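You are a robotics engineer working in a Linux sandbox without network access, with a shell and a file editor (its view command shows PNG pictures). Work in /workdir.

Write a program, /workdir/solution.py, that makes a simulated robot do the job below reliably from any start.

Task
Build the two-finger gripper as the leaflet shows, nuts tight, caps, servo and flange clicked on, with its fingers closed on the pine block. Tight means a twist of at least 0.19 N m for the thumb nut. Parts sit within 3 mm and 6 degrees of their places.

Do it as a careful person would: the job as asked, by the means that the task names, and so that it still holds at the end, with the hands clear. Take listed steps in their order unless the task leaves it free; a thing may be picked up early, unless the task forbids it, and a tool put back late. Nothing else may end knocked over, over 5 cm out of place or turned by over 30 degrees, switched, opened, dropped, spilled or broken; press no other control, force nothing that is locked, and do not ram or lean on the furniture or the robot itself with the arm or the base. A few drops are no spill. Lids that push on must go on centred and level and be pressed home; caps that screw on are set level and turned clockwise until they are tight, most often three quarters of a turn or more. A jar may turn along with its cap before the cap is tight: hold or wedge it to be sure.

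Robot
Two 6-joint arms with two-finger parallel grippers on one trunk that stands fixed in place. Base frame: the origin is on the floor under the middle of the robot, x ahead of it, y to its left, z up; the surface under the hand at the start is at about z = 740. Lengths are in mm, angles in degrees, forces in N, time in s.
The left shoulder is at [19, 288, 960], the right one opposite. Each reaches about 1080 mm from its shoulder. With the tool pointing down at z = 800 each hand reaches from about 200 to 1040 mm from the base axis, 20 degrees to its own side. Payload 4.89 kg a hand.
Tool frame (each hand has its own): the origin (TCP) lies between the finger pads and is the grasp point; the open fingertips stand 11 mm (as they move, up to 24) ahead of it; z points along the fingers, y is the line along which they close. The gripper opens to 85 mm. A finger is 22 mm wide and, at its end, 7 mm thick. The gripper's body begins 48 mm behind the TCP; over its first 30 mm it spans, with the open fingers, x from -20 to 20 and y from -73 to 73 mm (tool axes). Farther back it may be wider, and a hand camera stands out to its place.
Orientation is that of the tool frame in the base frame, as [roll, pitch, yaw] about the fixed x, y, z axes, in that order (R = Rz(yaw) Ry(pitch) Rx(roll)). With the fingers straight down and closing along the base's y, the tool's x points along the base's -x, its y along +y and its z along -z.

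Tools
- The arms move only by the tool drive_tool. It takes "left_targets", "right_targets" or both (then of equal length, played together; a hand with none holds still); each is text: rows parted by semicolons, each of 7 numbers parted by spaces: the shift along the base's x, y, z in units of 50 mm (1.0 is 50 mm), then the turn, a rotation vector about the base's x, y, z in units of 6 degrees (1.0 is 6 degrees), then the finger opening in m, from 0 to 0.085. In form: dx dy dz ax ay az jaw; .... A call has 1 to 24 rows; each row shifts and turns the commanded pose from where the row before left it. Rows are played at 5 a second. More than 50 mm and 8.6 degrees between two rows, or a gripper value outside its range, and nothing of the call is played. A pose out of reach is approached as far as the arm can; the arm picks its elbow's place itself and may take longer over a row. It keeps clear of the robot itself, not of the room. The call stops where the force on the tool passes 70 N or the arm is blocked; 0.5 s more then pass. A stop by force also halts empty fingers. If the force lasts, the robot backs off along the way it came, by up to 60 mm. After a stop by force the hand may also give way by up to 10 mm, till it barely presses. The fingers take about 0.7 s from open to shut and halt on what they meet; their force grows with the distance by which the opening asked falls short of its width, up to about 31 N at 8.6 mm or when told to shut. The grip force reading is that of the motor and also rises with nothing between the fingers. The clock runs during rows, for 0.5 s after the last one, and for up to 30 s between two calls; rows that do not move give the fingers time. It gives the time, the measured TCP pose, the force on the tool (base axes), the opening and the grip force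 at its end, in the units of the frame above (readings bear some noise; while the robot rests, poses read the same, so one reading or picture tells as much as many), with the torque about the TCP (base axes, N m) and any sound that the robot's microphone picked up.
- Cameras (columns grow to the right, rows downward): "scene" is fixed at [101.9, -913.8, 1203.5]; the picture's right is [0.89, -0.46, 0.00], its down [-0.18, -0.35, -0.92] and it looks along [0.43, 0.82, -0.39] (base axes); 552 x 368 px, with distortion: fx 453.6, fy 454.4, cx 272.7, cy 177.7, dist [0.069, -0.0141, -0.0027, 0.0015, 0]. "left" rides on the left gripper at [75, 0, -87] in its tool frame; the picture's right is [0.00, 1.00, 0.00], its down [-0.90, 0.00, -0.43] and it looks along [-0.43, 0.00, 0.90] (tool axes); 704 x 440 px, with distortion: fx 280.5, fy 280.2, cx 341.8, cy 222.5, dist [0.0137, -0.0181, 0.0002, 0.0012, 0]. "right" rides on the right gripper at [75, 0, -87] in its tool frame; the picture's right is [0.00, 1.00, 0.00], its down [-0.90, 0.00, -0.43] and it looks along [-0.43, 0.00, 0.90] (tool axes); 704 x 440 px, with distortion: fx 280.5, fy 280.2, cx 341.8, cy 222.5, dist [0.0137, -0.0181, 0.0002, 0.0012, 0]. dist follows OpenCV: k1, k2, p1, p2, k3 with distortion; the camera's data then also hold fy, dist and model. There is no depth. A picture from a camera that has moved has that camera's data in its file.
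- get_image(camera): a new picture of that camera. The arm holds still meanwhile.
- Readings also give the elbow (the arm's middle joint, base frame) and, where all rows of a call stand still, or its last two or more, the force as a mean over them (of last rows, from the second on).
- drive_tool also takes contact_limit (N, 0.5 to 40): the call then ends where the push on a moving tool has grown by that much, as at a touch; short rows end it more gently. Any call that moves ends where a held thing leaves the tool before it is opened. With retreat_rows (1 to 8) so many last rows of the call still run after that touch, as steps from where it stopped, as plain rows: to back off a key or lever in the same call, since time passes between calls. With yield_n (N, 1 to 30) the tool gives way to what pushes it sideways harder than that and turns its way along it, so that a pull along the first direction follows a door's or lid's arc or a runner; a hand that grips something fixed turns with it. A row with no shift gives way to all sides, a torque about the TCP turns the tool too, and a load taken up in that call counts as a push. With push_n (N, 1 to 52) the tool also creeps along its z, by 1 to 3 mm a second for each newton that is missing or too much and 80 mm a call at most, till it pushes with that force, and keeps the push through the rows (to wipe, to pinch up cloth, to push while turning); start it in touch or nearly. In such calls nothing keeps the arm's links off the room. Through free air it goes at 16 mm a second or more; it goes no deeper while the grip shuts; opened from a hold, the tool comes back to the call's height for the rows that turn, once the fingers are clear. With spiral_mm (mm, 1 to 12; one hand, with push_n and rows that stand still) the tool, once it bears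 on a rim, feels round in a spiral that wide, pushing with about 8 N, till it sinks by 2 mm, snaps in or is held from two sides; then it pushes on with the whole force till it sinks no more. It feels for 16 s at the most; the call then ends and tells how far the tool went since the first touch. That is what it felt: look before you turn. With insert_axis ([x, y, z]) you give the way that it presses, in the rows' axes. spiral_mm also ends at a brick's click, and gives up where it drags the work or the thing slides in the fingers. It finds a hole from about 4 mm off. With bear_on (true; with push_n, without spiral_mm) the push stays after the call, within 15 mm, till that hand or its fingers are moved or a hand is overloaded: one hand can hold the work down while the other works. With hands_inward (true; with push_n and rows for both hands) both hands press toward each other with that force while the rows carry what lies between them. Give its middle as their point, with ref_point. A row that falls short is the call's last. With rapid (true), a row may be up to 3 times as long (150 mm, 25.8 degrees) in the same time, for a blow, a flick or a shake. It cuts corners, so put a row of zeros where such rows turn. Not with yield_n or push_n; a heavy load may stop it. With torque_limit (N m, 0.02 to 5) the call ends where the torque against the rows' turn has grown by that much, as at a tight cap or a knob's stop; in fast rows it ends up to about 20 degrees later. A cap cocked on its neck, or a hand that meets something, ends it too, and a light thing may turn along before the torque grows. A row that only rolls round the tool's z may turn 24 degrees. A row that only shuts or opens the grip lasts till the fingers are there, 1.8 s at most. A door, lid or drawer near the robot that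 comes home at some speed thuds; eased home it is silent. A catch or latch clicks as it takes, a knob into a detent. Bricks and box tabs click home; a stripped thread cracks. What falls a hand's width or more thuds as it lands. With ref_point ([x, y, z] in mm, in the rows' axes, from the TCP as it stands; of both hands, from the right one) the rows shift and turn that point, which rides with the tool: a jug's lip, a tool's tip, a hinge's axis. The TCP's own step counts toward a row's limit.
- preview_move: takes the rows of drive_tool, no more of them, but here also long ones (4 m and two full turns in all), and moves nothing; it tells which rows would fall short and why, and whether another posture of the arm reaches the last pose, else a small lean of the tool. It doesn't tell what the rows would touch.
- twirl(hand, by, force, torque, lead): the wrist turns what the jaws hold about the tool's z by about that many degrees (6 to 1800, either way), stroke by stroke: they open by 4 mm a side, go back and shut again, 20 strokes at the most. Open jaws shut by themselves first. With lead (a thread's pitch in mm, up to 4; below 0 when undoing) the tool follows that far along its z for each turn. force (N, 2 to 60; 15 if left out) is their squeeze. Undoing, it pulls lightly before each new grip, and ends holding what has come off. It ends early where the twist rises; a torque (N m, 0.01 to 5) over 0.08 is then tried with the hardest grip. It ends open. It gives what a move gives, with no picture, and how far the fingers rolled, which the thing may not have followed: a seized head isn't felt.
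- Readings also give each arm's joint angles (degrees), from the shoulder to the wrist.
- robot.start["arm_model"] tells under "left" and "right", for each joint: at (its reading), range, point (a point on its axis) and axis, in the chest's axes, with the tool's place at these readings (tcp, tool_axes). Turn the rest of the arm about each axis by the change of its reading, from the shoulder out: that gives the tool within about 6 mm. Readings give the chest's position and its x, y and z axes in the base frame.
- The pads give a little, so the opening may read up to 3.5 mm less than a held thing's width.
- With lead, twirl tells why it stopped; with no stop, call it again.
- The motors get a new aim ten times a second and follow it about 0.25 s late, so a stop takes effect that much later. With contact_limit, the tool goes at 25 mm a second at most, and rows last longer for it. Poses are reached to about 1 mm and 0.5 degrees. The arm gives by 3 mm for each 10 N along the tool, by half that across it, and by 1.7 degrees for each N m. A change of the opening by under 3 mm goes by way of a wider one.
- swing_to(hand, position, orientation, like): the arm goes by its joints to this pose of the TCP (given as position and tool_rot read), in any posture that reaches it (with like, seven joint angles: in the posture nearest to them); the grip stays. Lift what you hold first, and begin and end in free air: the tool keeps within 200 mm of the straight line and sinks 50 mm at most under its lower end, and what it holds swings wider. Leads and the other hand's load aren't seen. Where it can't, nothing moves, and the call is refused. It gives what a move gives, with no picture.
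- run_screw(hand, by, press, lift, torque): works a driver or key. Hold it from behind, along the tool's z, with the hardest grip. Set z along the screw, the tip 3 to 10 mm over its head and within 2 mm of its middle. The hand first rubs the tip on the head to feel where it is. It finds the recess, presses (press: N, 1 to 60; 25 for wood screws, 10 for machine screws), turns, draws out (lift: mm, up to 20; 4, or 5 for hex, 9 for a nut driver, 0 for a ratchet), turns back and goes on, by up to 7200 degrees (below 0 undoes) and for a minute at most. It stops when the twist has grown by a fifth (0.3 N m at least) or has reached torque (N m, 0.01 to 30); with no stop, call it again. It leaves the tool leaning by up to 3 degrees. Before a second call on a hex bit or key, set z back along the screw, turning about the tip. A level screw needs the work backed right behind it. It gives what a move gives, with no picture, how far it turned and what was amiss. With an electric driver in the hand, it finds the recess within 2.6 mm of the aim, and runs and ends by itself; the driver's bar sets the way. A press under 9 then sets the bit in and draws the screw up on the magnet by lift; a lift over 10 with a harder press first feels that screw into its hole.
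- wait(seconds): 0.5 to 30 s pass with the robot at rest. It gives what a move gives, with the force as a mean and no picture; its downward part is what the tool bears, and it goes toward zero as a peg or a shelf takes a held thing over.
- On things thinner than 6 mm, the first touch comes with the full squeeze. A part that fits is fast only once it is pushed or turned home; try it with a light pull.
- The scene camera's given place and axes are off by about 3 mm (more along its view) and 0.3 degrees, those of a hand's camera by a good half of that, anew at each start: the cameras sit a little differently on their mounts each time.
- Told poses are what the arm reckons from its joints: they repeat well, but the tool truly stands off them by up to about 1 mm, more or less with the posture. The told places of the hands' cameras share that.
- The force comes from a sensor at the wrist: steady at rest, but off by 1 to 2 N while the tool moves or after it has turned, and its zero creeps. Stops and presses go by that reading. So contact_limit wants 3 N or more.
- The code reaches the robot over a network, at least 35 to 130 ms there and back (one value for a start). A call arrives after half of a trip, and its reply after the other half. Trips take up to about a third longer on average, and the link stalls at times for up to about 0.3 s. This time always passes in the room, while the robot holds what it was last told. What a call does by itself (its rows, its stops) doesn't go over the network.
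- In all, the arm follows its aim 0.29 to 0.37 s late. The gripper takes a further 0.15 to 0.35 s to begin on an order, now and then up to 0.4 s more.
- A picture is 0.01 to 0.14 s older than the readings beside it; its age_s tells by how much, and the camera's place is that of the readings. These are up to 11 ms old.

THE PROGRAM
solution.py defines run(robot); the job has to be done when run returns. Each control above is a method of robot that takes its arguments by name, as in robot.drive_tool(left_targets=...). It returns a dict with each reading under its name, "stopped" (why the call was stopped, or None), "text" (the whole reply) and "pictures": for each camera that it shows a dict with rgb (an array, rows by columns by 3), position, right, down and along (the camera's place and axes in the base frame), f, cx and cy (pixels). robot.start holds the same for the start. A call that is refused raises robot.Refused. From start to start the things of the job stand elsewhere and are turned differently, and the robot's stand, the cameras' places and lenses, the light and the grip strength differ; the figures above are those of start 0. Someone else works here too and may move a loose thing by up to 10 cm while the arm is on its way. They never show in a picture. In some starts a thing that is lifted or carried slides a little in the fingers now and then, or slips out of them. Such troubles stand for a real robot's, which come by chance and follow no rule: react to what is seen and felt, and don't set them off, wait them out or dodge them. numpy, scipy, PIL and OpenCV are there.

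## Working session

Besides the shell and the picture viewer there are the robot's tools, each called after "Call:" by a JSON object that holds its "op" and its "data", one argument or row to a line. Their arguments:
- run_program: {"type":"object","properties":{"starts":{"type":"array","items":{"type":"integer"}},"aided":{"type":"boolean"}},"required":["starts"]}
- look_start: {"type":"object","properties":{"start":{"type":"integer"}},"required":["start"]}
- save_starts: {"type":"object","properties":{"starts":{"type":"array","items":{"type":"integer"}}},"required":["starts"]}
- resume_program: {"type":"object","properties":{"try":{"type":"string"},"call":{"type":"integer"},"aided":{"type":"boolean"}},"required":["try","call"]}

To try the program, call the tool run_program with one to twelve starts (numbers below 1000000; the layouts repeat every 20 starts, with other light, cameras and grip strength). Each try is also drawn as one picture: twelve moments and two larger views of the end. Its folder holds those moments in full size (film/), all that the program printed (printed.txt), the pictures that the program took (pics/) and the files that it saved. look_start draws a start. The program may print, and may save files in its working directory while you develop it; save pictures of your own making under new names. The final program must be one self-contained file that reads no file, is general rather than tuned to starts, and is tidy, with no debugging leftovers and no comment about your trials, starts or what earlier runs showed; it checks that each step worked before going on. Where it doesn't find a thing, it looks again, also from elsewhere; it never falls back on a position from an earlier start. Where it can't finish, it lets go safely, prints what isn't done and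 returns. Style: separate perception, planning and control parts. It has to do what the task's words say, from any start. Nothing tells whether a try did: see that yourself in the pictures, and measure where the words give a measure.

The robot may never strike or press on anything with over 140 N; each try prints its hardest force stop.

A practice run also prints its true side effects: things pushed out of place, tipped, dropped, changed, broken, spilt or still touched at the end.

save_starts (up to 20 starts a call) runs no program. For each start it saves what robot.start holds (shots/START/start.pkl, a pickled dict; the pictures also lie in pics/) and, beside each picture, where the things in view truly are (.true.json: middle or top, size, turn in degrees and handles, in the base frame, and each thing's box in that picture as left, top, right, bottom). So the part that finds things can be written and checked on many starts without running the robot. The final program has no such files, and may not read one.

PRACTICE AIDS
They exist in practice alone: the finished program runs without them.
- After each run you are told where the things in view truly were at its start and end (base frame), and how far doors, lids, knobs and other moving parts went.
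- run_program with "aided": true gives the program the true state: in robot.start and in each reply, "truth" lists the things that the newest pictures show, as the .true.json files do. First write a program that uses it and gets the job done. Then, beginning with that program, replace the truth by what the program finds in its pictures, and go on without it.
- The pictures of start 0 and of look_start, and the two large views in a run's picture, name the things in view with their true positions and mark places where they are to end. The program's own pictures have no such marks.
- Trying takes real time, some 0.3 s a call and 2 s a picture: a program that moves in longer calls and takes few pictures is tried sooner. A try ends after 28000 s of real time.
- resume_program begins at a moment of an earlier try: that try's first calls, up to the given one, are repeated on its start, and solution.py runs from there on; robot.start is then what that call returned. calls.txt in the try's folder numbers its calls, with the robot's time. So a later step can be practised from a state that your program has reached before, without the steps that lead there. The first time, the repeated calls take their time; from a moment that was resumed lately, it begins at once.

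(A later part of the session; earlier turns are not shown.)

Call:
{"op": "run_program", "data": {
  "starts": [100,101,102,103,104,105,106,107,108,109,110,111]
}}

```text
start 100: the program ran to its end; ended at 1498 s after 664 calls; force stops 0; side effects: none; picture: runs/035_start100/film.png
truly, at the start (base frame, mm): blue gear link middle [634.0, 258.0, 754.0], turned -97.0 degrees; plain link middle [645.0, 94.0, 754.0], turned 78.0 degrees; blue finger middle [379.0, 376.0, 756.0], turned -88.0 degrees; finger pad middle [443.0, 510.0, 752.0], turned -44.0 degrees; red gear link middle [599.0, -393.0, 754.0], turned 5.0 degrees; plain link middle [332.0, -60.0, 754.0], turned -9.0 degrees; red finger middle [505.0, -260.0, 756.0], turned 20.0 degrees; finger pad middle [466.0, -497.0, 752.0], turned 132.0 degrees; drive pinion middle [352.0, -118.0, 752.0], turned 160.0 degrees; gear cover middle [626.0, 419.0, 747.0], turned -154.0 degrees; pine block middle [453.0, -404.0, 786.0], turned -92.0 degrees; pivot cap middle [360.0, 9.0, 748.0], turned 128.0 degrees; pivot cap middle [361.0, 193.0, 748.0], turned 32.0 degrees; thumb nut middle [392.0, -206.0, 749.0], turned 164.0 degrees; pivot cap middle [369.0, -302.0, 748.0], turned -111.0 degrees; pivot cap middle [601.0, -325.0, 748.0], turned -31.0 degrees
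truly, at the end (base frame, mm): blue gear link middle [528.0, 74.0, 770.0], turned -59.0 degrees; plain link middle [521.0, 30.0, 770.0], turned -59.0 degrees; blue finger middle [540.0, -11.0, 782.0], turned -91.0 degrees; finger pad middle [457.0, -55.0, 788.0], turned 90.0 degrees; red gear link middle [461.0, 75.0, 770.0], turned -122.0 degrees; plain link middle [469.0, 30.0, 770.0], turned -121.0 degrees; red finger middle [449.0, -10.0, 782.0], turned -89.0 degrees; gear cover middle [495.0, 102.0, 774.0], turned -90.0 degrees; pine block middle [494.0, -75.0, 796.0], turned -90.0 degrees; pivot cap middle [442.0, 44.0, 784.0], turned -162.0 degrees; pivot cap middle [454.0, 6.0, 784.0], turned 42.0 degrees; thumb nut middle [495.0, 32.0, 783.0], turned 149.0 degrees; pivot cap middle [547.0, 43.0, 784.0], turned -63.0 degrees; pivot cap middle [535.0, 6.0, 784.0], turned 158.0 degrees; thumb nut middle [495.0, 172.0, 783.0], turned -70.0 degrees; servo motor middle [507.0, 117.0, 796.0], turned -90.0 degrees

start 101: the program ran to its end; ended at 1164 s after 513 calls; force stops 0; side effects: none; picture: runs/035_start101/film.png
truly, at the start (base frame, mm): blue gear link middle [573.0, 322.0, 754.0], turned 66.0 degrees; plain link middle [736.0, 205.0, 754.0], turned 49.0 degrees; blue finger middle [426.0, 165.0, 756.0], turned -52.0 degrees; finger pad middle [639.0, 157.0, 752.0], turned 169.0 degrees; red gear link middle [426.0, -309.0, 754.0], turned 66.0 degrees; plain link middle [489.0, -498.0, 754.0], turned 19.0 degrees; red finger middle [437.0, -415.0, 756.0], turned -14.0 degrees; finger pad middle [510.0, -571.0, 752.0], turned -170.0 degrees; drive pinion middle [446.0, 309.0, 752.0], turned -40.0 degrees; gear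 cover middle [642.0, 482.0, 747.0], turned -172.0 degrees; pine block middle [683.0, -336.0, 786.0], turned 115.0 degrees; pivot cap middle [739.0, 139.0, 748.0], turned -163.0 degrees; pivot cap middle [593.0, 208.0, 748.0], turned 4.0 degrees; thumb nut middle [417.0, 255.0, 749.0], turned -7.0 degrees; pivot cap middle [384.0, -34.0, 748.0], turned 179.0 degrees; pivot cap middle [471.0, -17.0, 748.0], turned 3.0 degrees
truly, at the end (base frame, mm): blue gear link middle [628.0, -26.0, 770.0], turned -59.0 degrees; plain link middle [621.0, -71.0, 770.0], turned -59.0 degrees; blue finger middle [640.0, -111.0, 782.0], turned -91.0 degrees; finger pad middle [632.0, -156.0, 788.0], turned -90.0 degrees; red gear link middle [562.0, -26.0, 770.0], turned -120.0 degrees; plain link middle [569.0, -71.0, 770.0], turned -120.0 degrees; red finger middle [550.0, -112.0, 782.0], turned -90.0 degrees; finger pad middle [557.0, -156.0, 788.0], turned -90.0 degrees; gear cover middle [595.0, 2.0, 774.0], turned -90.0 degrees; pine block middle [595.0, -175.0, 796.0], turned 90.0 degrees; pivot cap middle [635.0, -94.0, 784.0], turned 99.0 degrees; pivot cap middle [556.0, -95.0, 784.0], turned -15.0 degrees; thumb nut middle [595.0, 72.0, 783.0], turned -149.0 degrees; pivot cap middle [544.0, -58.0, 784.0], turned -110.0 degrees; pivot cap middle [647.0, -57.0, 784.0], turned -6.0 degrees; thumb nut middle [595.0, -68.0, 783.0], turned 58.0 degrees

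start 102: the program ran to its end; ended at 1362 s after 565 calls; force stops 0; side effects: none; picture: runs/035_start102/film.png
truly, at the start (base frame, mm): blue gear link middle [836.0, 249.0, 754.0], turned -19.0 degrees; plain link middle [414.0, 3.0, 754.0], turned 24.0 degrees; blue finger middle [588.0, 257.0, 756.0], turned -67.0 degrees; finger pad middle [395.0, -95.0, 752.0], turned -25.0 degrees; red gear link middle [459.0, -535.0, 754.0], turned 65.0 degrees; plain link middle [733.0, -352.0, 754.0], turned 71.0 degrees; red finger middle [467.0, -375.0, 756.0], turned 69.0 degrees; finger pad middle [589.0, -393.0, 752.0], turned 104.0 degrees; drive pinion middle [535.0, -275.0, 752.0], turned -98.0 degrees; gear cover middle [648.0, 447.0, 747.0], turned -83.0 degrees; pine block middle [613.0, -481.0, 786.0], turned -170.0 degrees; pivot cap middle [412.0, 215.0, 748.0], turned 119.0 degrees; pivot cap middle [694.0, 238.0, 748.0], turned 35.0 degrees; thumb nut middle [493.0, 309.0, 749.0], turned -70.0 degrees; pivot cap middle [586.0, -276.0, 748.0], turned -18.0 degrees; pivot cap middle [401.0, -345.0, 748.0], turned 176.0 degrees
truly, at the end (base frame, mm): blue gear link middle [628.0, -26.0, 770.0], turned -60.0 degrees; plain link middle [569.0, -70.0, 770.0], turned -120.0 degrees; blue finger middle [640.0, -112.0, 782.0], turned -91.0 degrees; finger pad middle [632.0, -156.0, 788.0], turned -90.0 degrees; red gear link middle [562.0, -25.0, 770.0], turned -120.0 degrees; plain link middle [621.0, -71.0, 770.0], turned -60.0 degrees; red finger middle [550.0, -111.0, 782.0], turned -90.0 degrees; finger pad middle [557.0, -156.0, 788.0], turned 90.0 degrees; gear cover middle [595.0, 2.0, 774.0], turned -90.0 degrees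; pine block middle [594.0, -175.0, 796.0], turned -90.0 degrees; pivot cap middle [647.0, -57.0, 784.0], turned 18.0 degrees; pivot cap middle [635.0, -95.0, 784.0], turned 113.0 degrees; thumb nut middle [595.0, 72.0, 783.0], turned -48.0 degrees; pivot cap middle [555.0, -94.0, 784.0], turned 69.0 degrees; pivot cap middle [543.0, -57.0, 784.0], turned -127.0 degrees; thumb nut middle [595.0, -68.0, 783.0], turned 146.0 degrees

start 103: the program ran to its end; ended at 1392 s after 583 calls; force stops 0; side effects: none; picture: runs/035_start103/film.png
truly, at the start (base frame, mm): blue gear link middle [619.0, 290.0, 754.0], turned -122.0 degrees; plain link middle [277.0, 235.0, 754.0], turned -96.0 degrees; blue finger middle [385.0, 208.0, 756.0], turned 179.0 degrees; finger pad middle [523.0, 271.0, 752.0], turned 28.0 degrees; red gear link middle [633.0, -310.0, 754.0], turned 46.0 degrees; plain link middle [376.0, -200.0, 754.0], turned -56.0 degrees; red finger middle [416.0, -402.0, 756.0], turned -106.0 degrees; finger pad middle [310.0, -325.0, 752.0], turned 118.0 degrees; drive pinion middle [349.0, 86.0, 752.0], turned -88.0 degrees; gear cover middle [401.0, 355.0, 747.0], turned -144.0 degrees; pine block middle [653.0, -507.0, 786.0], turned 2.0 degrees; pivot cap middle [638.0, 16.0, 748.0], turned -140.0 degrees; pivot cap middle [497.0, 169.0, 748.0], turned -98.0 degrees; thumb nut middle [616.0, 128.0, 749.0], turned 143.0 degrees; pivot cap middle [385.0, -33.0, 748.0], turned -130.0 degrees; pivot cap middle [366.0, -139.0, 748.0], turned 51.0 degrees
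truly, at the end (base frame, mm): blue gear link middle [531.0, -24.0, 770.0], turned -48.0 degrees; plain link middle [465.0, -68.0, 770.0], turned -130.0 degrees; blue finger middle [549.0, -105.0, 782.0], turned -90.0 degrees; finger pad middle [448.0, -150.0, 788.0], turned -90.0 degrees; red gear link middle [459.0, -24.0, 770.0], turned -130.0 degrees; red finger middle [441.0, -106.0, 782.0], turned -90.0 degrees; finger pad middle [541.0, -149.0, 788.0], turned 90.0 degrees; gear cover middle [495.0, 2.0, 774.0], turned -90.0 degrees; pine block middle [537.0, -265.0, 783.0], turned 180.0 degrees; pivot cap middle [543.0, -88.0, 784.0], turned -155.0 degrees; pivot cap middle [435.0, -52.0, 784.0], turned 112.0 degrees; thumb nut middle [495.0, -68.0, 783.0], turned 107.0 degrees; pivot cap middle [447.0, -89.0, 784.0], turned -145.0 degrees; pivot cap middle [555.0, -51.0, 784.0], turned 53.0 degrees; thumb nut middle [495.0, 72.0, 783.0], turned 34.0 degrees; servo motor middle [507.0, 17.0, 796.0], turned -90.0 degrees
Stopped: no hand can take the pine block as it lies. Not done: mounting the pine block, closing the fingers.

start 104: the program ran to its end; ended at 1178 s after 502 calls; force stops 0; side effects: none; picture: runs/035_start104/film.png
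truly, at the start (base frame, mm): blue gear link middle [666.0, 301.0, 754.0], turned 8.0 degrees; plain link middle [580.0, 241.0, 754.0], turned 92.0 degrees; blue finger middle [494.0, 173.0, 756.0], turned -102.0 degrees; finger pad middle [413.0, 394.0, 752.0], turned -30.0 degrees; red gear link middle [661.0, -362.0, 754.0], turned -167.0 degrees; plain link middle [457.0, -537.0, 754.0], turned -161.0 degrees; red finger middle [527.0, -455.0, 756.0], turned -87.0 degrees; finger pad middle [474.0, -343.0, 752.0], turned -13.0 degrees; drive pinion middle [415.0, -105.0, 752.0], turned 158.0 degrees; gear cover middle [420.0, 193.0, 747.0], turned -89.0 degrees; pine block middle [728.0, -538.0, 786.0], turned 39.0 degrees; pivot cap middle [451.0, 47.0, 748.0], turned 22.0 degrees; pivot cap middle [598.0, 374.0, 748.0], turned 71.0 degrees; thumb nut middle [502.0, 295.0, 749.0], turned -5.0 degrees; pivot cap middle [479.0, -12.0, 748.0], turned 174.0 degrees; pivot cap middle [475.0, -433.0, 748.0], turned -18.0 degrees
truly, at the end (base frame, mm): blue gear link middle [628.0, -76.0, 770.0], turned -59.0 degrees; plain link middle [621.0, -121.0, 770.0], turned -59.0 degrees; blue finger middle [641.0, -162.0, 782.0], turned -91.0 degrees; finger pad middle [633.0, -206.0, 788.0], turned 90.0 degrees; red gear link middle [562.0, -76.0, 770.0], turned -120.0 degrees; plain link middle [569.0, -121.0, 770.0], turned -120.0 degrees; red finger middle [550.0, -162.0, 782.0], turned -90.0 degrees; finger pad middle [557.0, -206.0, 788.0], turned 90.0 degrees; gear cover middle [595.0, -48.0, 774.0], turned -90.0 degrees; pine block middle [595.0, -225.0, 796.0], turned 90.0 degrees; pivot cap middle [635.0, -145.0, 784.0], turned -47.0 degrees; pivot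 cap middle [647.0, -108.0, 784.0], turned 17.0 degrees; thumb nut middle [595.0, 22.0, 783.0], turned 2.0 degrees; pivot cap middle [556.0, -145.0, 784.0], turned -127.0 degrees; pivot cap middle [544.0, -108.0, 784.0], turned 25.0 degrees; thumb nut middle [595.0, -118.0, 783.0], turned 149.0 degrees

start 105: the program ran to its end; ended at 1156 s after 496 calls; force stops 0; side effects: none; picture: runs/035_start105/film.png
truly, at the start (base frame, mm): blue gear link middle [602.0, 268.0, 754.0], turned 118.0 degrees; plain link middle [662.0, -93.0, 754.0], turned -68.0 degrees; blue finger middle [433.0, 262.0, 756.0], turned -75.0 degrees; finger pad middle [394.0, 136.0, 752.0], turned 0.0 degrees; red gear link middle [619.0, -269.0, 754.0], turned -131.0 degrees; plain link middle [351.0, -253.0, 754.0], turned -90.0 degrees; red finger middle [577.0, -485.0, 756.0], turned 55.0 degrees; finger pad middle [392.0, -539.0, 752.0], turned 37.0 degrees; drive pinion middle [514.0, 277.0, 752.0], turned -75.0 degrees; gear cover middle [429.0, 433.0, 747.0], turned -20.0 degrees; pine block middle [436.0, -402.0, 786.0], turned 85.0 degrees; pivot cap middle [366.0, 298.0, 748.0], turned 41.0 degrees; pivot cap middle [353.0, 259.0, 748.0], turned -175.0 degrees; thumb nut middle [377.0, -56.0, 749.0], turned -78.0 degrees; pivot cap middle [407.0, -120.0, 748.0], turned 53.0 degrees; pivot cap middle [451.0, -282.0, 748.0], turned -66.0 degrees
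truly, at the end (base frame, mm): blue gear link middle [578.0, 24.0, 770.0], turned -59.0 degrees; plain link middle [571.0, -21.0, 770.0], turned -59.0 degrees; blue finger middle [591.0, -61.0, 782.0], turned -90.0 degrees; finger pad middle [583.0, -105.0, 788.0], turned 90.0 degrees; red gear link middle [512.0, 24.0, 770.0], turned -120.0 degrees; plain link middle [519.0, -21.0, 770.0], turned -120.0 degrees; red finger middle [500.0, -62.0, 782.0], turned -89.0 degrees; finger pad middle [508.0, -106.0, 788.0], turned 90.0 degrees; gear cover middle [545.0, 52.0, 774.0], turned -90.0 degrees; pine block middle [546.0, -125.0, 796.0], turned 90.0 degrees; pivot cap middle [505.0, -45.0, 784.0], turned 22.0 degrees; pivot cap middle [493.0, -8.0, 784.0], turned -134.0 degrees; thumb nut middle [545.0, -18.0, 783.0], turned -82.0 degrees; pivot cap middle [586.0, -44.0, 784.0], turned -3.0 degrees; pivot cap middle [597.0, -7.0, 784.0], turned -45.0 degrees; thumb nut middle [545.0, 122.0, 783.0], turned -113.0 degrees

start 106: the program ran to its end; ended at 1346 s after 594 calls; force stops 0; side effects: none; picture: runs/035_start106/film.png
truly, at the start (base frame, mm): blue gear link middle [738.0, 332.0, 754.0], turned 31.0 degrees; plain link middle [727.0, 26.0, 754.0], turned 117.0 degrees; blue finger middle [537.0, 233.0, 756.0], turned -120.0 degrees; finger pad middle [400.0, -81.0, 752.0], turned 27.0 degrees; red gear link middle [699.0, -302.0, 754.0], turned -87.0 degrees; plain link middle [409.0, -183.0, 754.0], turned 90.0 degrees; red finger middle [691.0, -494.0, 756.0], turned -119.0 degrees; finger pad middle [452.0, 53.0, 752.0], turned 105.0 degrees; drive pinion middle [384.0, -277.0, 752.0], turned -137.0 degrees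; gear cover middle [535.0, 417.0, 747.0], turned 142.0 degrees; pine block middle [516.0, -505.0, 786.0], turned -19.0 degrees; pivot cap middle [647.0, 181.0, 748.0], turned -54.0 degrees; pivot cap middle [390.0, 125.0, 748.0], turned 157.0 degrees; thumb nut middle [486.0, -141.0, 749.0], turned 162.0 degrees; pivot cap middle [368.0, -167.0, 748.0], turned -118.0 degrees; pivot cap middle [462.0, -378.0, 748.0], turned -33.0 degrees
truly, at the end (base frame, mm): blue gear link middle [628.0, -26.0, 770.0], turned -60.0 degrees; plain link middle [621.0, -71.0, 770.0], turned -60.0 degrees; blue finger middle [640.0, -112.0, 782.0], turned -91.0 degrees; finger pad middle [557.0, -156.0, 788.0], turned 90.0 degrees; red gear link middle [562.0, -25.0, 770.0], turned -121.0 degrees; plain link middle [569.0, -70.0, 770.0], turned -121.0 degrees; red finger middle [549.0, -111.0, 782.0], turned -90.0 degrees; finger pad middle [632.0, -156.0, 788.0], turned 90.0 degrees; drive pinion middle [607.0, 27.0, 768.0], turned -82.0 degrees; gear cover middle [595.0, 2.0, 774.0], turned -90.0 degrees; pine block middle [594.0, -175.0, 796.0], turned 90.0 degrees; pivot cap middle [634.0, -95.0, 784.0], turned -80.0 degrees; pivot cap middle [646.0, -58.0, 784.0], turned 84.0 degrees; thumb nut middle [595.0, -68.0, 783.0], turned 152.0 degrees; pivot cap middle [555.0, -94.0, 784.0], turned -77.0 degrees; pivot cap middle [543.0, -57.0, 784.0], turned 39.0 degrees

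start 107: the program ran to its end; ended at 1162 s after 495 calls; force stops 0; side effects: none; picture: runs/035_start107/film.png
truly, at the start (base frame, mm): blue gear link middle [514.0, 304.0, 754.0], turned -6.0 degrees; plain link middle [639.0, 130.0, 754.0], turned -63.0 degrees; blue finger middle [354.0, 383.0, 756.0], turned 103.0 degrees; finger pad middle [345.0, 252.0, 752.0], turned -75.0 degrees; red gear link middle [602.0, -346.0, 754.0], turned -80.0 degrees; plain link middle [407.0, -335.0, 754.0], turned 126.0 degrees; red finger middle [411.0, -248.0, 756.0], turned 178.0 degrees; finger pad middle [289.0, -231.0, 752.0], turned 132.0 degrees; drive pinion middle [298.0, 122.0, 752.0], turned 108.0 degrees; gear cover middle [553.0, 427.0, 747.0], turned 166.0 degrees; pine block middle [451.0, -498.0, 786.0], turned -17.0 degrees; pivot cap middle [407.0, 360.0, 748.0], turned -92.0 degrees; pivot cap middle [564.0, 223.0, 748.0], turned 145.0 degrees; thumb nut middle [369.0, 32.0, 749.0], turned 81.0 degrees; pivot cap middle [393.0, 201.0, 748.0], turned 39.0 degrees; pivot cap middle [650.0, -210.0, 748.0], turned 43.0 degrees
truly, at the end (base frame, mm): blue gear link middle [528.0, 24.0, 770.0], turned -59.0 degrees; plain link middle [521.0, -21.0, 770.0], turned -60.0 degrees; blue finger middle [540.0, -61.0, 782.0], turned -91.0 degrees; finger pad middle [532.0, -105.0, 788.0], turned 90.0 degrees; red gear link middle [462.0, 24.0, 770.0], turned -121.0 degrees; plain link middle [469.0, -21.0, 770.0], turned -121.0 degrees; red finger middle [449.0, -61.0, 782.0], turned -90.0 degrees; finger pad middle [457.0, -106.0, 788.0], turned 90.0 degrees; gear cover middle [495.0, 52.0, 774.0], turned -90.0 degrees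; pine block middle [494.0, -125.0, 796.0], turned 90.0 degrees; pivot cap middle [547.0, -7.0, 784.0], turned -161.0 degrees; pivot cap middle [443.0, -7.0, 784.0], turned -176.0 degrees; thumb nut middle [495.0, 122.0, 783.0], turned 166.0 degrees; pivot cap middle [455.0, -44.0, 784.0], turned 64.0 degrees; pivot cap middle [535.0, -44.0, 784.0], turned 93.0 degrees; thumb nut middle [495.0, -18.0, 783.0], turned -120.0 degrees

start 108: the program ran to its end; ended at 1301 s after 574 calls; force stops 0; side effects: none; picture: runs/035_start108/film.png
truly, at the start (base frame, mm): blue gear link middle [699.0, 241.0, 754.0], turned -142.0 degrees; plain link middle [440.0, 11.0, 754.0], turned -167.0 degrees; blue finger middle [407.0, 324.0, 756.0], turned -61.0 degrees; finger pad middle [494.0, 438.0, 752.0], turned 122.0 degrees; red gear link middle [420.0, -272.0, 754.0], turned -98.0 degrees; plain link middle [568.0, -381.0, 754.0], turned -82.0 degrees; red finger middle [446.0, -426.0, 756.0], turned -76.0 degrees; finger pad middle [514.0, -325.0, 752.0], turned 160.0 degrees; drive pinion middle [728.0, -110.0, 752.0], turned -110.0 degrees; gear cover middle [667.0, 388.0, 747.0], turned 134.0 degrees; pine block middle [620.0, -567.0, 786.0], turned 8.0 degrees; pivot cap middle [421.0, 146.0, 748.0], turned -74.0 degrees; pivot cap middle [530.0, 177.0, 748.0], turned 126.0 degrees; thumb nut middle [492.0, 294.0, 749.0], turned -44.0 degrees; pivot cap middle [647.0, -337.0, 748.0], turned -62.0 degrees; pivot cap middle [600.0, -300.0, 748.0], turned -73.0 degrees
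truly, at the end (base frame, mm): blue gear link middle [628.0, -26.0, 770.0], turned -59.0 degrees; plain link middle [569.0, -70.0, 770.0], turned -121.0 degrees; blue finger middle [641.0, -111.0, 782.0], turned -91.0 degrees; finger pad middle [558.0, -155.0, 788.0], turned -90.0 degrees; red gear link middle [562.0, -25.0, 770.0], turned -121.0 degrees; plain link middle [621.0, -70.0, 770.0], turned -59.0 degrees; red finger middle [550.0, -111.0, 782.0], turned -89.0 degrees; finger pad middle [633.0, -155.0, 788.0], turned 90.0 degrees; gear cover middle [595.0, 3.0, 774.0], turned -90.0 degrees; pine block middle [595.0, -175.0, 796.0], turned 90.0 degrees; pivot cap middle [555.0, -94.0, 784.0], turned -77.0 degrees; pivot cap middle [543.0, -57.0, 784.0], turned 167.0 degrees; thumb nut middle [595.0, 72.0, 783.0], turned -19.0 degrees; pivot cap middle [635.0, -94.0, 784.0], turned 18.0 degrees; pivot cap middle [647.0, -57.0, 784.0], turned -67.0 degrees; thumb nut middle [595.0, -68.0, 783.0], turned 174.0 degrees

start 109: the program ran to its end; ended at 1125 s after 510 calls; force stops 0; side effects: none; picture: runs/035_start109/film.png
truly, at the start (base frame, mm): blue gear link middle [707.0, 402.0, 754.0], turned -104.0 degrees; plain link middle [535.0, 273.0, 754.0], turned -88.0 degrees; blue finger middle [673.0, 216.0, 756.0], turned -60.0 degrees; finger pad middle [530.0, 361.0, 752.0], turned -176.0 degrees; red gear link middle [678.0, -467.0, 754.0], turned -166.0 degrees; plain link middle [393.0, -538.0, 754.0], turned 37.0 degrees; red finger middle [483.0, -341.0, 756.0], turned -100.0 degrees; finger pad middle [614.0, -240.0, 752.0], turned -167.0 degrees; drive pinion middle [684.0, 78.0, 752.0], turned 42.0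 degrees; gear cover middle [461.0, 486.0, 747.0], turned -21.0 degrees; pine block middle [367.0, -259.0, 786.0], turned -101.0 degrees; pivot cap middle [333.0, -91.0, 748.0], turned 139.0 degrees; pivot cap middle [435.0, -34.0, 748.0], turned -139.0 degrees; thumb nut middle [409.0, 89.0, 749.0], turned -56.0 degrees; pivot cap middle [388.0, -12.0, 748.0], turned -78.0 degrees; pivot cap middle [388.0, -61.0, 748.0], turned 59.0 degrees
truly, at the end (base frame, mm): blue gear link middle [578.0, 24.0, 770.0], turned -59.0 degrees; plain link middle [519.0, -21.0, 770.0], turned -120.0 degrees; blue finger middle [591.0, -61.0, 782.0], turned -90.0 degrees; finger pad middle [508.0, -105.0, 788.0], turned 90.0 degrees; red gear link middle [512.0, 24.0, 770.0], turned -121.0 degrees; plain link middle [571.0, -21.0, 770.0], turned -59.0 degrees; red finger middle [500.0, -61.0, 782.0], turned -89.0 degrees; finger pad middle [583.0, -106.0, 788.0], turned -90.0 degrees; gear cover middle [545.0, 52.0, 774.0], turned -90.0 degrees; pine block middle [546.0, -125.0, 796.0], turned -90.0 degrees; pivot cap middle [597.0, -7.0, 784.0], turned -156.0 degrees; pivot cap middle [585.0, -44.0, 784.0], turned 106.0 degrees; thumb nut middle [545.0, 122.0, 783.0], turned -6.0 degrees; pivot cap middle [493.0, -7.0, 784.0], turned -9.0 degrees; pivot cap middle [505.0, -44.0, 784.0], turned 83.0 degrees; thumb nut middle [545.0, -18.0, 783.0], turned -51.0 degrees

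start 110: the program ran to its end; ended at 1169 s after 505 calls; force stops 0; side effects: none; picture: runs/035_start110/film.png
truly, at the start (base frame, mm): blue gear link middle [615.0, 294.0, 754.0], turned -102.0 degrees; plain link middle [328.0, 253.0, 754.0], turned 8.0 degrees; blue finger middle [314.0, 72.0, 756.0], turned 93.0 degrees; finger pad middle [640.0, 384.0, 752.0], turned -135.0 degrees; red gear link middle [533.0, -284.0, 754.0], turned 161.0 degrees; plain link middle [349.0, -372.0, 754.0], turned -36.0 degrees; red finger middle [427.0, -293.0, 756.0], turned 87.0 degrees; finger pad middle [323.0, -231.0, 752.0], turned 102.0 degrees; drive pinion middle [369.0, 80.0, 752.0], turned -18.0 degrees; gear cover middle [492.0, 589.0, 747.0], turned -23.0 degrees; pine block middle [591.0, -452.0, 786.0], turned -104.0 degrees; pivot cap middle [576.0, 388.0, 748.0], turned -67.0 degrees; pivot cap middle [631.0, 54.0, 748.0], turned 34.0 degrees; thumb nut middle [347.0, -82.0, 749.0], turned -66.0 degrees; pivot cap middle [274.0, -48.0, 748.0], turned -80.0 degrees; pivot cap middle [632.0, -96.0, 748.0], turned -86.0 degrees
truly, at the end (base frame, mm): blue gear link middle [528.0, 74.0, 770.0], turned -60.0 degrees; plain link middle [469.0, 30.0, 770.0], turned -121.0 degrees; blue finger middle [540.0, -12.0, 782.0], turned -91.0 degrees; finger pad middle [532.0, -56.0, 788.0], turned 90.0 degrees; red gear link middle [462.0, 75.0, 770.0], turned -121.0 degrees; plain link middle [521.0, 29.0, 770.0], turned -60.0 degrees; red finger middle [449.0, -11.0, 782.0], turned -89.0 degrees; finger pad middle [457.0, -55.0, 788.0], turned 90.0 degrees; gear cover middle [495.0, 103.0, 774.0], turned -90.0 degrees; pine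 block middle [494.0, -75.0, 796.0], turned -90.0 degrees; pivot cap middle [455.0, 6.0, 784.0], turned -102.0 degrees; pivot cap middle [547.0, 42.0, 784.0], turned -36.0 degrees; thumb nut middle [495.0, 32.0, 783.0], turned -77.0 degrees; pivot cap middle [443.0, 43.0, 784.0], turned 5.0 degrees; pivot cap middle [534.0, 5.0, 784.0], turned -35.0 degrees; thumb nut middle [495.0, 172.0, 783.0], turned -95.0 degrees

start 111: the program ran to its end; ended at 1321 s after 595 calls; force stops 0; side effects: none; picture: runs/035_start111/film.png
truly, at the start (base frame, mm): blue gear link middle [373.0, 379.0, 754.0], turned -159.0 degrees; plain link middle [506.0, 322.0, 754.0], turned -122.0 degrees; blue finger middle [415.0, 141.0, 756.0], turned -99.0 degrees; finger pad middle [501.0, 226.0, 752.0], turned -75.0 degrees; red gear link middle [565.0, -409.0, 754.0], turned 4.0 degrees; plain link middle [538.0, -315.0, 754.0], turned -179.0 degrees; red finger middle [417.0, -393.0, 756.0], turned 144.0 degrees; finger pad middle [458.0, -496.0, 752.0], turned 40.0 degrees; drive pinion middle [623.0, -116.0, 752.0], turned 81.0 degrees; gear cover middle [312.0, 36.0, 747.0], turned -101.0 degrees; pine block middle [422.0, -612.0, 786.0], turned 69.0 degrees; pivot cap middle [550.0, 153.0, 748.0], turned 121.0 degrees; pivot cap middle [512.0, 158.0, 748.0], turned -147.0 degrees; thumb nut middle [615.0, -194.0, 749.0], turned 163.0 degrees; pivot cap middle [285.0, -266.0, 748.0], turned -41.0 degrees; pivot cap middle [304.0, -565.0, 748.0], turned -57.0 degrees
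truly, at the end (base frame, mm): blue gear link middle [529.0, -75.0, 770.0], turned -58.0 degrees; plain link middle [469.0, -121.0, 770.0], turned -120.0 degrees; blue finger middle [541.0, -161.0, 782.0], turned -91.0 degrees; finger pad middle [532.0, -205.0, 788.0], turned 90.0 degrees; red gear link middle [462.0, -76.0, 770.0], turned -121.0 degrees; plain link middle [521.0, -120.0, 770.0], turned -59.0 degrees; red finger middle [449.0, -161.0, 782.0], turned -90.0 degrees; finger pad middle [457.0, -205.0, 788.0], turned 90.0 degrees; gear cover middle [495.0, -48.0, 774.0], turned -90.0 degrees; pine block middle [495.0, -225.0, 796.0], turned 90.0 degrees; pivot cap middle [548.0, -107.0, 784.0], turned 157.0 degrees; pivot cap middle [455.0, -144.0, 784.0], turned 178.0 degrees; thumb nut middle [495.0, -118.0, 783.0], turned 148.0 degrees; pivot cap middle [535.0, -144.0, 784.0], turned -122.0 degrees; pivot cap middle [443.0, -107.0, 784.0], turned 59.0 degrees; thumb nut middle [495.0, 22.0, 783.0], turned 29.0 degrees
```

```bash
cd /workdir
grep -n -i -E "left the tool|thud" runs/035_start103/calls.txt | cut -c1-200 | head; tail -42 runs/035_start103/calls.txt | cut -c1-110 | head -16; ls runs/035_start103/pics | tail -8
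```

```text
542 1285.6 s get_image
543 1286.8 s drive_tool
544 1288.7 s drive_tool
545 1292.9 s drive_tool
546 1294.0 s drive_tool
547 1296.0 s drive_tool
548 1297.2 s drive_tool
549 1299.0 s drive_tool
550 1299.1 s get_image
551 1299.4 s preview_move
552 1305.1 s drive_tool
553 1306.2 s drive_tool
554 1306.4 s get_image
555 1306.5 s preview_move
556 1308.7 s drive_tool
557 1309.7 s drive_tool
629_right.json
629_right.png
631_right.json
631_right.png
633_right.json
633_right.png
635_right.json
635_right.png
```

```bash
cd /workdir && ls runs/035_start103/pics/*.png | tail -14 | xargs -n1 basename | tr '\n' ' '; tail -27 runs/035_start103/calls.txt | awk '{printf "%s:%s:%s ",$1,$2,substr($4,1,3)}'; python - <<'EOF'
from PIL import Image
import glob,numpy as np
F=sorted(glob.glob('/workdir/runs/035_start103/pics/*.png'))[-6:]
ims=[np.array(Image.open(f).convert('RGB').resize((440,275))) for f in F]
Image.fromarray(np.vstack([np.hstack(ims[:3]),np.hstack(ims[3:])])).save('/workdir/tmp/a.png')
EOF
```

```text
584_right.png 589_right.png 595_right.png 603_right.png 607_right.png 613_right.png 620_right.png 622_right.png 624_right.png 626_right.png 629_right.png 631_right.png 633_right.png 635_right.png 557:1309.7:dri 558:1312.1:dri 559:1313.9:dri 560:1314.0:get 561:1315.4:dri 562:1321.5:dri 563:1323.8:dri 564:1324.8:dri 565:1325.8:dri 566:1329.0:dri 567:1329.1:get 568:1333.6:dri 569:1333.7:get 570:1338.1:dri 571:1338.2:get 572:1342.9:dri 573:1343.0:get 574:1358.9:dri 575:1359.0:get 576:1363.5:dri 577:1363.6:get 578:1368.2:dri 579:1368.3:get 580:1373.0:dri 581:1373.1:get 582:1390.6:dri 583:1391.8:dri 
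```

View /workdir/tmp/a.png

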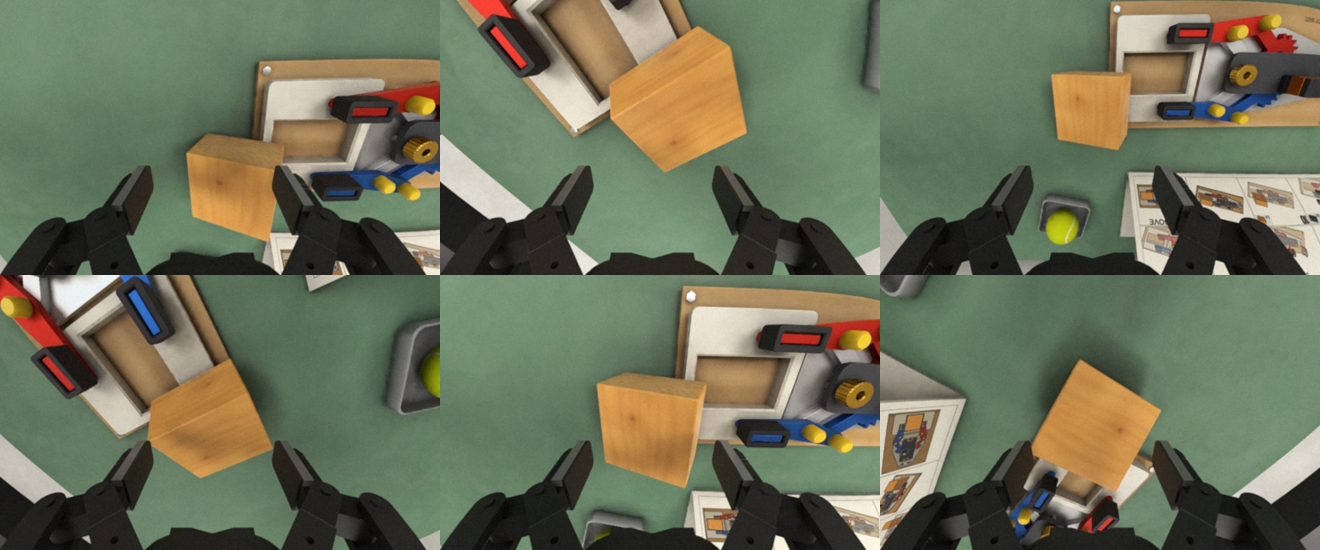

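```bash
cd /workdir && cat src/g_xgrasp.py
```

```text
# ======================================================================================
# Planning: grasps
# ======================================================================================

RELEASE, STEEPEST = 6.0, 60.0


class Grasp:
    """A way to hold a part: pinch is the frame between the fingertips, in the part's frame.

    Grasps of one family differ only by a turn of a round part, so they mount it equally well.
    """

    def __init__(self, pinch, width, cost, family=None, roll=0.0):
        self.pinch, self.width, self.cost, self.family = pinch, width, cost, family
        self.hand = pinch @ twist(turn=(roll, 0, 0)) @ pose(z=tip_reach(width - 1))

    def boxes(self, gap):
        return hand_boxes(self.width - 1, min(self.width + 2 * gap, WIDE_OPEN))

    def held(self, hand, T):
        """The pose in the hand of a part that stood at T, once the jaws have centred it."""
        seen = inverse(hand) @ T @ self.pinch
        pitch = math.degrees(math.atan2(seen[0, 2], seen[2, 2]))
        return twist((seen[0, 3], 0, seen[2, 3]), (0, pitch, 0)) @ inverse(self.pinch)


def mounting_grasps(kind):
    for x, y, yaw, width, tips, cost in kind.grasps:
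        if yaw is None:
            yield from (Grasp(pose(x, y, tips, turn), width, cost, tips) for turn in range(0, 360, 15))
        else:
            yield from (Grasp(pose(x, y, tips, yaw + turn), width, cost + turn / 60, (x, tips, yaw + turn))
                        for turn in (0, 180))


def pinch_frames(thing):
    """For each pair of faces that jaws can close on: a frame between them with z as near to up as can be."""
    up = thing.pose[2, :3]
    for x, y, z, yaw, width in thing.kind.pinches:
        if yaw == THROUGH:
            axes = [np.array([0, 0, sign]) for sign in (1.0, -1.0)]
        elif yaw is None:
            level = math.degrees(math.atan2(up[1], up[0]))
            axes = [pose(yaw=level + turn)[:3, 1] for turn in range(0, 360, 30)]
        else:
            axes = [pose(yaw=yaw + turn)[:3, 1] for turn in (0, 180)]
        for axis in axes:
            if abs(axis @ up) < 0.65:
                frame = twist((x, y, z))
                forward = unit(np.cross(axis, up))
                frame[:3, :3] = np.column_stack([forward, axis, np.cross(forward, axis)])
                yield frame, width, 6.0 * (yaw is None and width < 9) + 10 * abs(axis @ up)


def shifting_grasps(thing):
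    """Upright and leaning grasps of a part as it lies, where the part itself isn't in the hand's way."""
    own = thing.kind.model.points[::2]
    for frame, width, cost in pinch_frames(thing):
        leans = [(pitch, 0) for pitch in (0, 12, -12, 22, -22, 35, 48, STEEPEST)] + [(0, 12), (0, -12)]
        for (pitch, roll), depth in itertools.product(leans, (7, 3, 0)):
            grasp = Grasp(frame @ twist(turn=(0, pitch, 0)) @ pose(z=-depth), width,
                          cost + abs(pitch) / 8 + abs(roll) / 2 + (7 - depth) / 2, roll=roll)
            if room(grasp.pinch @ pose(z=tip_reach(width)), hand_boxes(width + 4, width + 4), own) > 0:
                yield grasp


def set_down_pose(kind, held, width):
    """The pose over the table's plane, as upright as the hand allows, in which a held part can be let go."""
    hand = inverse(held)
    axis = unit(np.cross(hand[:3, 2], UP))
    boxes = hand_boxes(width - 1, min(width + 2 * RELEASE, WIDE_OPEN))
    for tilt in range(0, 181, 6):
        T = twist(turn=tilt * axis) @ twist(-kind.model.middle)
        T = raised(T, -carry(T, kind.model.corners)[:, 2].min())
        drop = 1 - lowest_corner(T @ hand, boxes)
        if tilt_of(T @ hand) < STEEPEST + 1 and drop < 7:
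            break
    return raised(T, max(drop, 0)), tilt / 2 + max(drop, 0)


def best_spin(reach, step, seat, held, width, points):
    """The turn of a part on its seat that suits the hand best, with its cost."""
    boxes = hand_boxes(width - 1, width + RELEASE)
    options = [(math.inf, 0.0)]
    for spin in np.arange(0, 360, step.kind.period or 15):
        H = seat @ pose(yaw=spin) @ inverse(held)
        if reach.allows(H):
            strain = abs(reach.wrist_turn(H)) / (10 if step.finish == "screw" else 80)
            options.append((crowding(room(H, boxes, points)) + strain, spin))
    return min(options)


class Pick:
    """A way to take a thing; unless it is direct, the thing is then set down to be gripped anew."""

    def __init__(self, cost, side, thing, grasp, gap, direct):
        self.cost, self.side, self.thing, self.grasp, self.gap, self.direct = cost, side, thing, grasp, gap, direct

    @property
    def hand(self):
        return self.thing.pose @ self.grasp.hand


class PickPlanner:
    """Weighs the ways to take a part for one step.

    reaches holds each hand's reach under its side, failed the hand's poses in which a grip came to nothing.
    """

    DETOUR_COST = 25.0

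    def __init__(self, scene, reaches, step):
        self.scene, self.reaches, self.failed = scene, reaches, []
        self.grasps = list(mounting_grasps(step.kind))
        seat = scene.bed @ step.seat(scene.mounted)
        points = nearby(scene.obstacles(loose=False), seat[:2, 3], 260)
        self.mounting, known = {}, {}
        for (side, reach), grasp in itertools.product(reaches.items(), self.grasps):
            key = side, grasp.family
            if key not in known:
                known[key] = best_spin(reach, step, seat, inverse(grasp.hand), grasp.width, points)[0]
            self.mounting[side, grasp] = known[key]
        self.detour = self.DETOUR_COST + min(cost + grasp.cost for (_, grasp), cost in self.mounting.items())

    def _picks(self, thing, grasps, direct, hands):
        """The picks with these grasps; hands holds the pose of each hand that may be used."""
        points = nearby(self.scene.obstacles(without=thing), thing.middle, 330)
        for grasp in grasps:
            H = thing.pose @ grasp.hand
            sides = [side for side in hands if self.reaches[side].allows(H)]
            if tilt_of(H) > 15:
                sides = [side for side in sides if self.reaches[side].wrist_clear(H, points, self.scene.level)]
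            gaps = [(gap, cost) for gap, cost in ((6, 0), (3, 3), (1.8, 12))
                    if lowest_corner(H, grasp.boxes(gap)) > self.scene.level + 0.7]
            if not sides or not gaps:
                continue
            tight, gap = min((crowding(room(H, grasp.boxes(gap), points)) + cost, gap) for gap, cost in gaps)
            tight += 20 * sum(np.linalg.norm((H - T)[:3, 3]) < 6 and abs(H[:3, 1] @ T[:3, 1]) > 0.93
                              for T in self.failed)
            if not direct:
                tight += self.detour + set_down_pose(thing.kind, inverse(grasp.hand), grasp.width)[1]
            for side in sides:
                reach = self.reaches[side]
                turn = abs(reach.wrist_turn(H) - reach.wrist_turn(hands[side]))
                far = np.linalg.norm(H[:2, 3] - hands[side][:2, 3])
                cost = grasp.cost + tight + reach.stretch(H) + turn / 60 + far / 200
                yield Pick(cost + (self.mounting[side, grasp] if direct else 0), side, thing, grasp, gap, direct)

    def ranked(self, things, hands):
        """The ways to take one of these things, the best first."""
        picks = [pick for thing in things if self.scene.stands_on_table(thing)
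                 for pick in self._picks(thing, self.grasps, True, hands)]
        yield from sorted((pick for pick in picks if pick.cost < self.detour + 8), key=lambda pick: pick.cost)
        picks = [pick for pick in picks if pick.cost >= self.detour + 8]
        picks += [pick for thing in things for pick in self._picks(thing, shifting_grasps(thing), False, hands)]
        yield from sorted((pick for pick in picks if pick.cost < math.inf), key=lambda pick: pick.cost)

    def resting_places(self, side, hand, load):
        """Poses on the free table where this hand can leave its load so that it can be taken well, the best first."""
        scene, reach, model = self.scene, self.reaches[side], load.kind.model
        points = scene.obstacles()
        resting = set_down_pose(load.kind, load.held, load.width)[0]
        boxes = hand_boxes(load.width - 1, min(load.width + 2 * RELEASE, WIDE_OPEN))
        spots = []
        for xy in itertools.product(range(360, 760, 30), range(-540, 541, 30)):
            free = np.linalg.norm(points[::3, :2] - xy, axis=1).min() - model.radius
            if scene.table_margin(xy) > model.radius + 50 and reach.allows(pose(*xy, scene.level, reach.heading(xy))):
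                spots.append((np.linalg.norm(hand[:2, 3] - xy) + 12 * max(0, 50 - free), xy))
        options, some_grasps = [], self.grasps[::4] if len(self.grasps) > 20 else self.grasps
        for rank, (far, xy) in enumerate(sorted(spots)[:40]):
            for yaw in range(0, 360, 30):
                T = pose(*xy, scene.level, yaw) @ resting
                H = T @ inverse(load.held)
                if reach.allows(H) and reach.wrist_clear(H, points, scene.level):
                    standing = Thing(load.kind, pose(*xy, scene.level, yaw) @ pose(*-model.middle[:2]))
                    picks = self._picks(standing, some_grasps, True, dict.fromkeys(self.reaches, H))
                    then = min((pick.cost for pick in picks), default=500)
                    turn = abs(reach.wrist_turn(H) - reach.wrist_turn(hand))
                    tight = crowding(room(H, boxes, nearby(points, H[:2, 3], 330)) - 6)
                    options.append((far / 30 + turn / 60 + tight + reach.stretch(H) + min(then, 500), T))
            options.sort(key=lambda option: option[0])
            while rank > 1 and options and options[0][0] < self.detour + 10:
                yield options.pop(0)[1]
        yield from (T for _, T in options)


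def pin_grip(scene, reaches, link, yaw):
    """The side, the width and the hand's poses with which a link is swung by its pin or cap to a yaw."""
    T = scene.mounted[link].pose
    width = 16 if f"rear {link.split()[0]} cap" in scene.mounted else 8
    axis = carry(scene.bed @ T, (LINK_LENGTH, 0, 0))
    points = nearby(scene.obstacles(), axis, 200)
    points = points[np.linalg.norm(points[:, :2] - axis[:2], axis=1) > width / 2 + 1.5]
    options = []
    for (side, reach), turn in itertools.product(reaches.items(), range(0, 360, 15)):
        grasp = Grasp(pose(LINK_LENGTH, 0, 23, turn), width, 0)
        path = [scene.bed @ pose(*T[:3, 3], angle) @ grasp.hand for angle in np.linspace(yaw_of(T), yaw, 10)]
        if reach.allows(path[0]) and reach.allows(path[-1]):
            tight = sum(crowding(room(H, grasp.boxes(4), points)) for H in (path[0], path[-1]))
            options.append((tight + reach.stretch(path[0]) + abs(reach.wrist_turn(path[0])) / 60, side, path))
    _, side, path = min(options, key=lambda option: option[0])
    return side, width, path
```

```bash
cd /workdir; ls runs/035_start100/pics | tail -8; ls runs/035_start100; cat runs/035_start100/printed.txt | tail -30; cmp solution.py tmp/final_035.py && echo same; wc solution.py
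```

```text
699_right.json
699_right.png
706_right.json
706_right.png
713_right.json
713_right.png
715_right.json
715_right.png
calls.txt
film
film.png
pics
printed.txt
solution.py
same
  2535  15039 126011 solution.py
```

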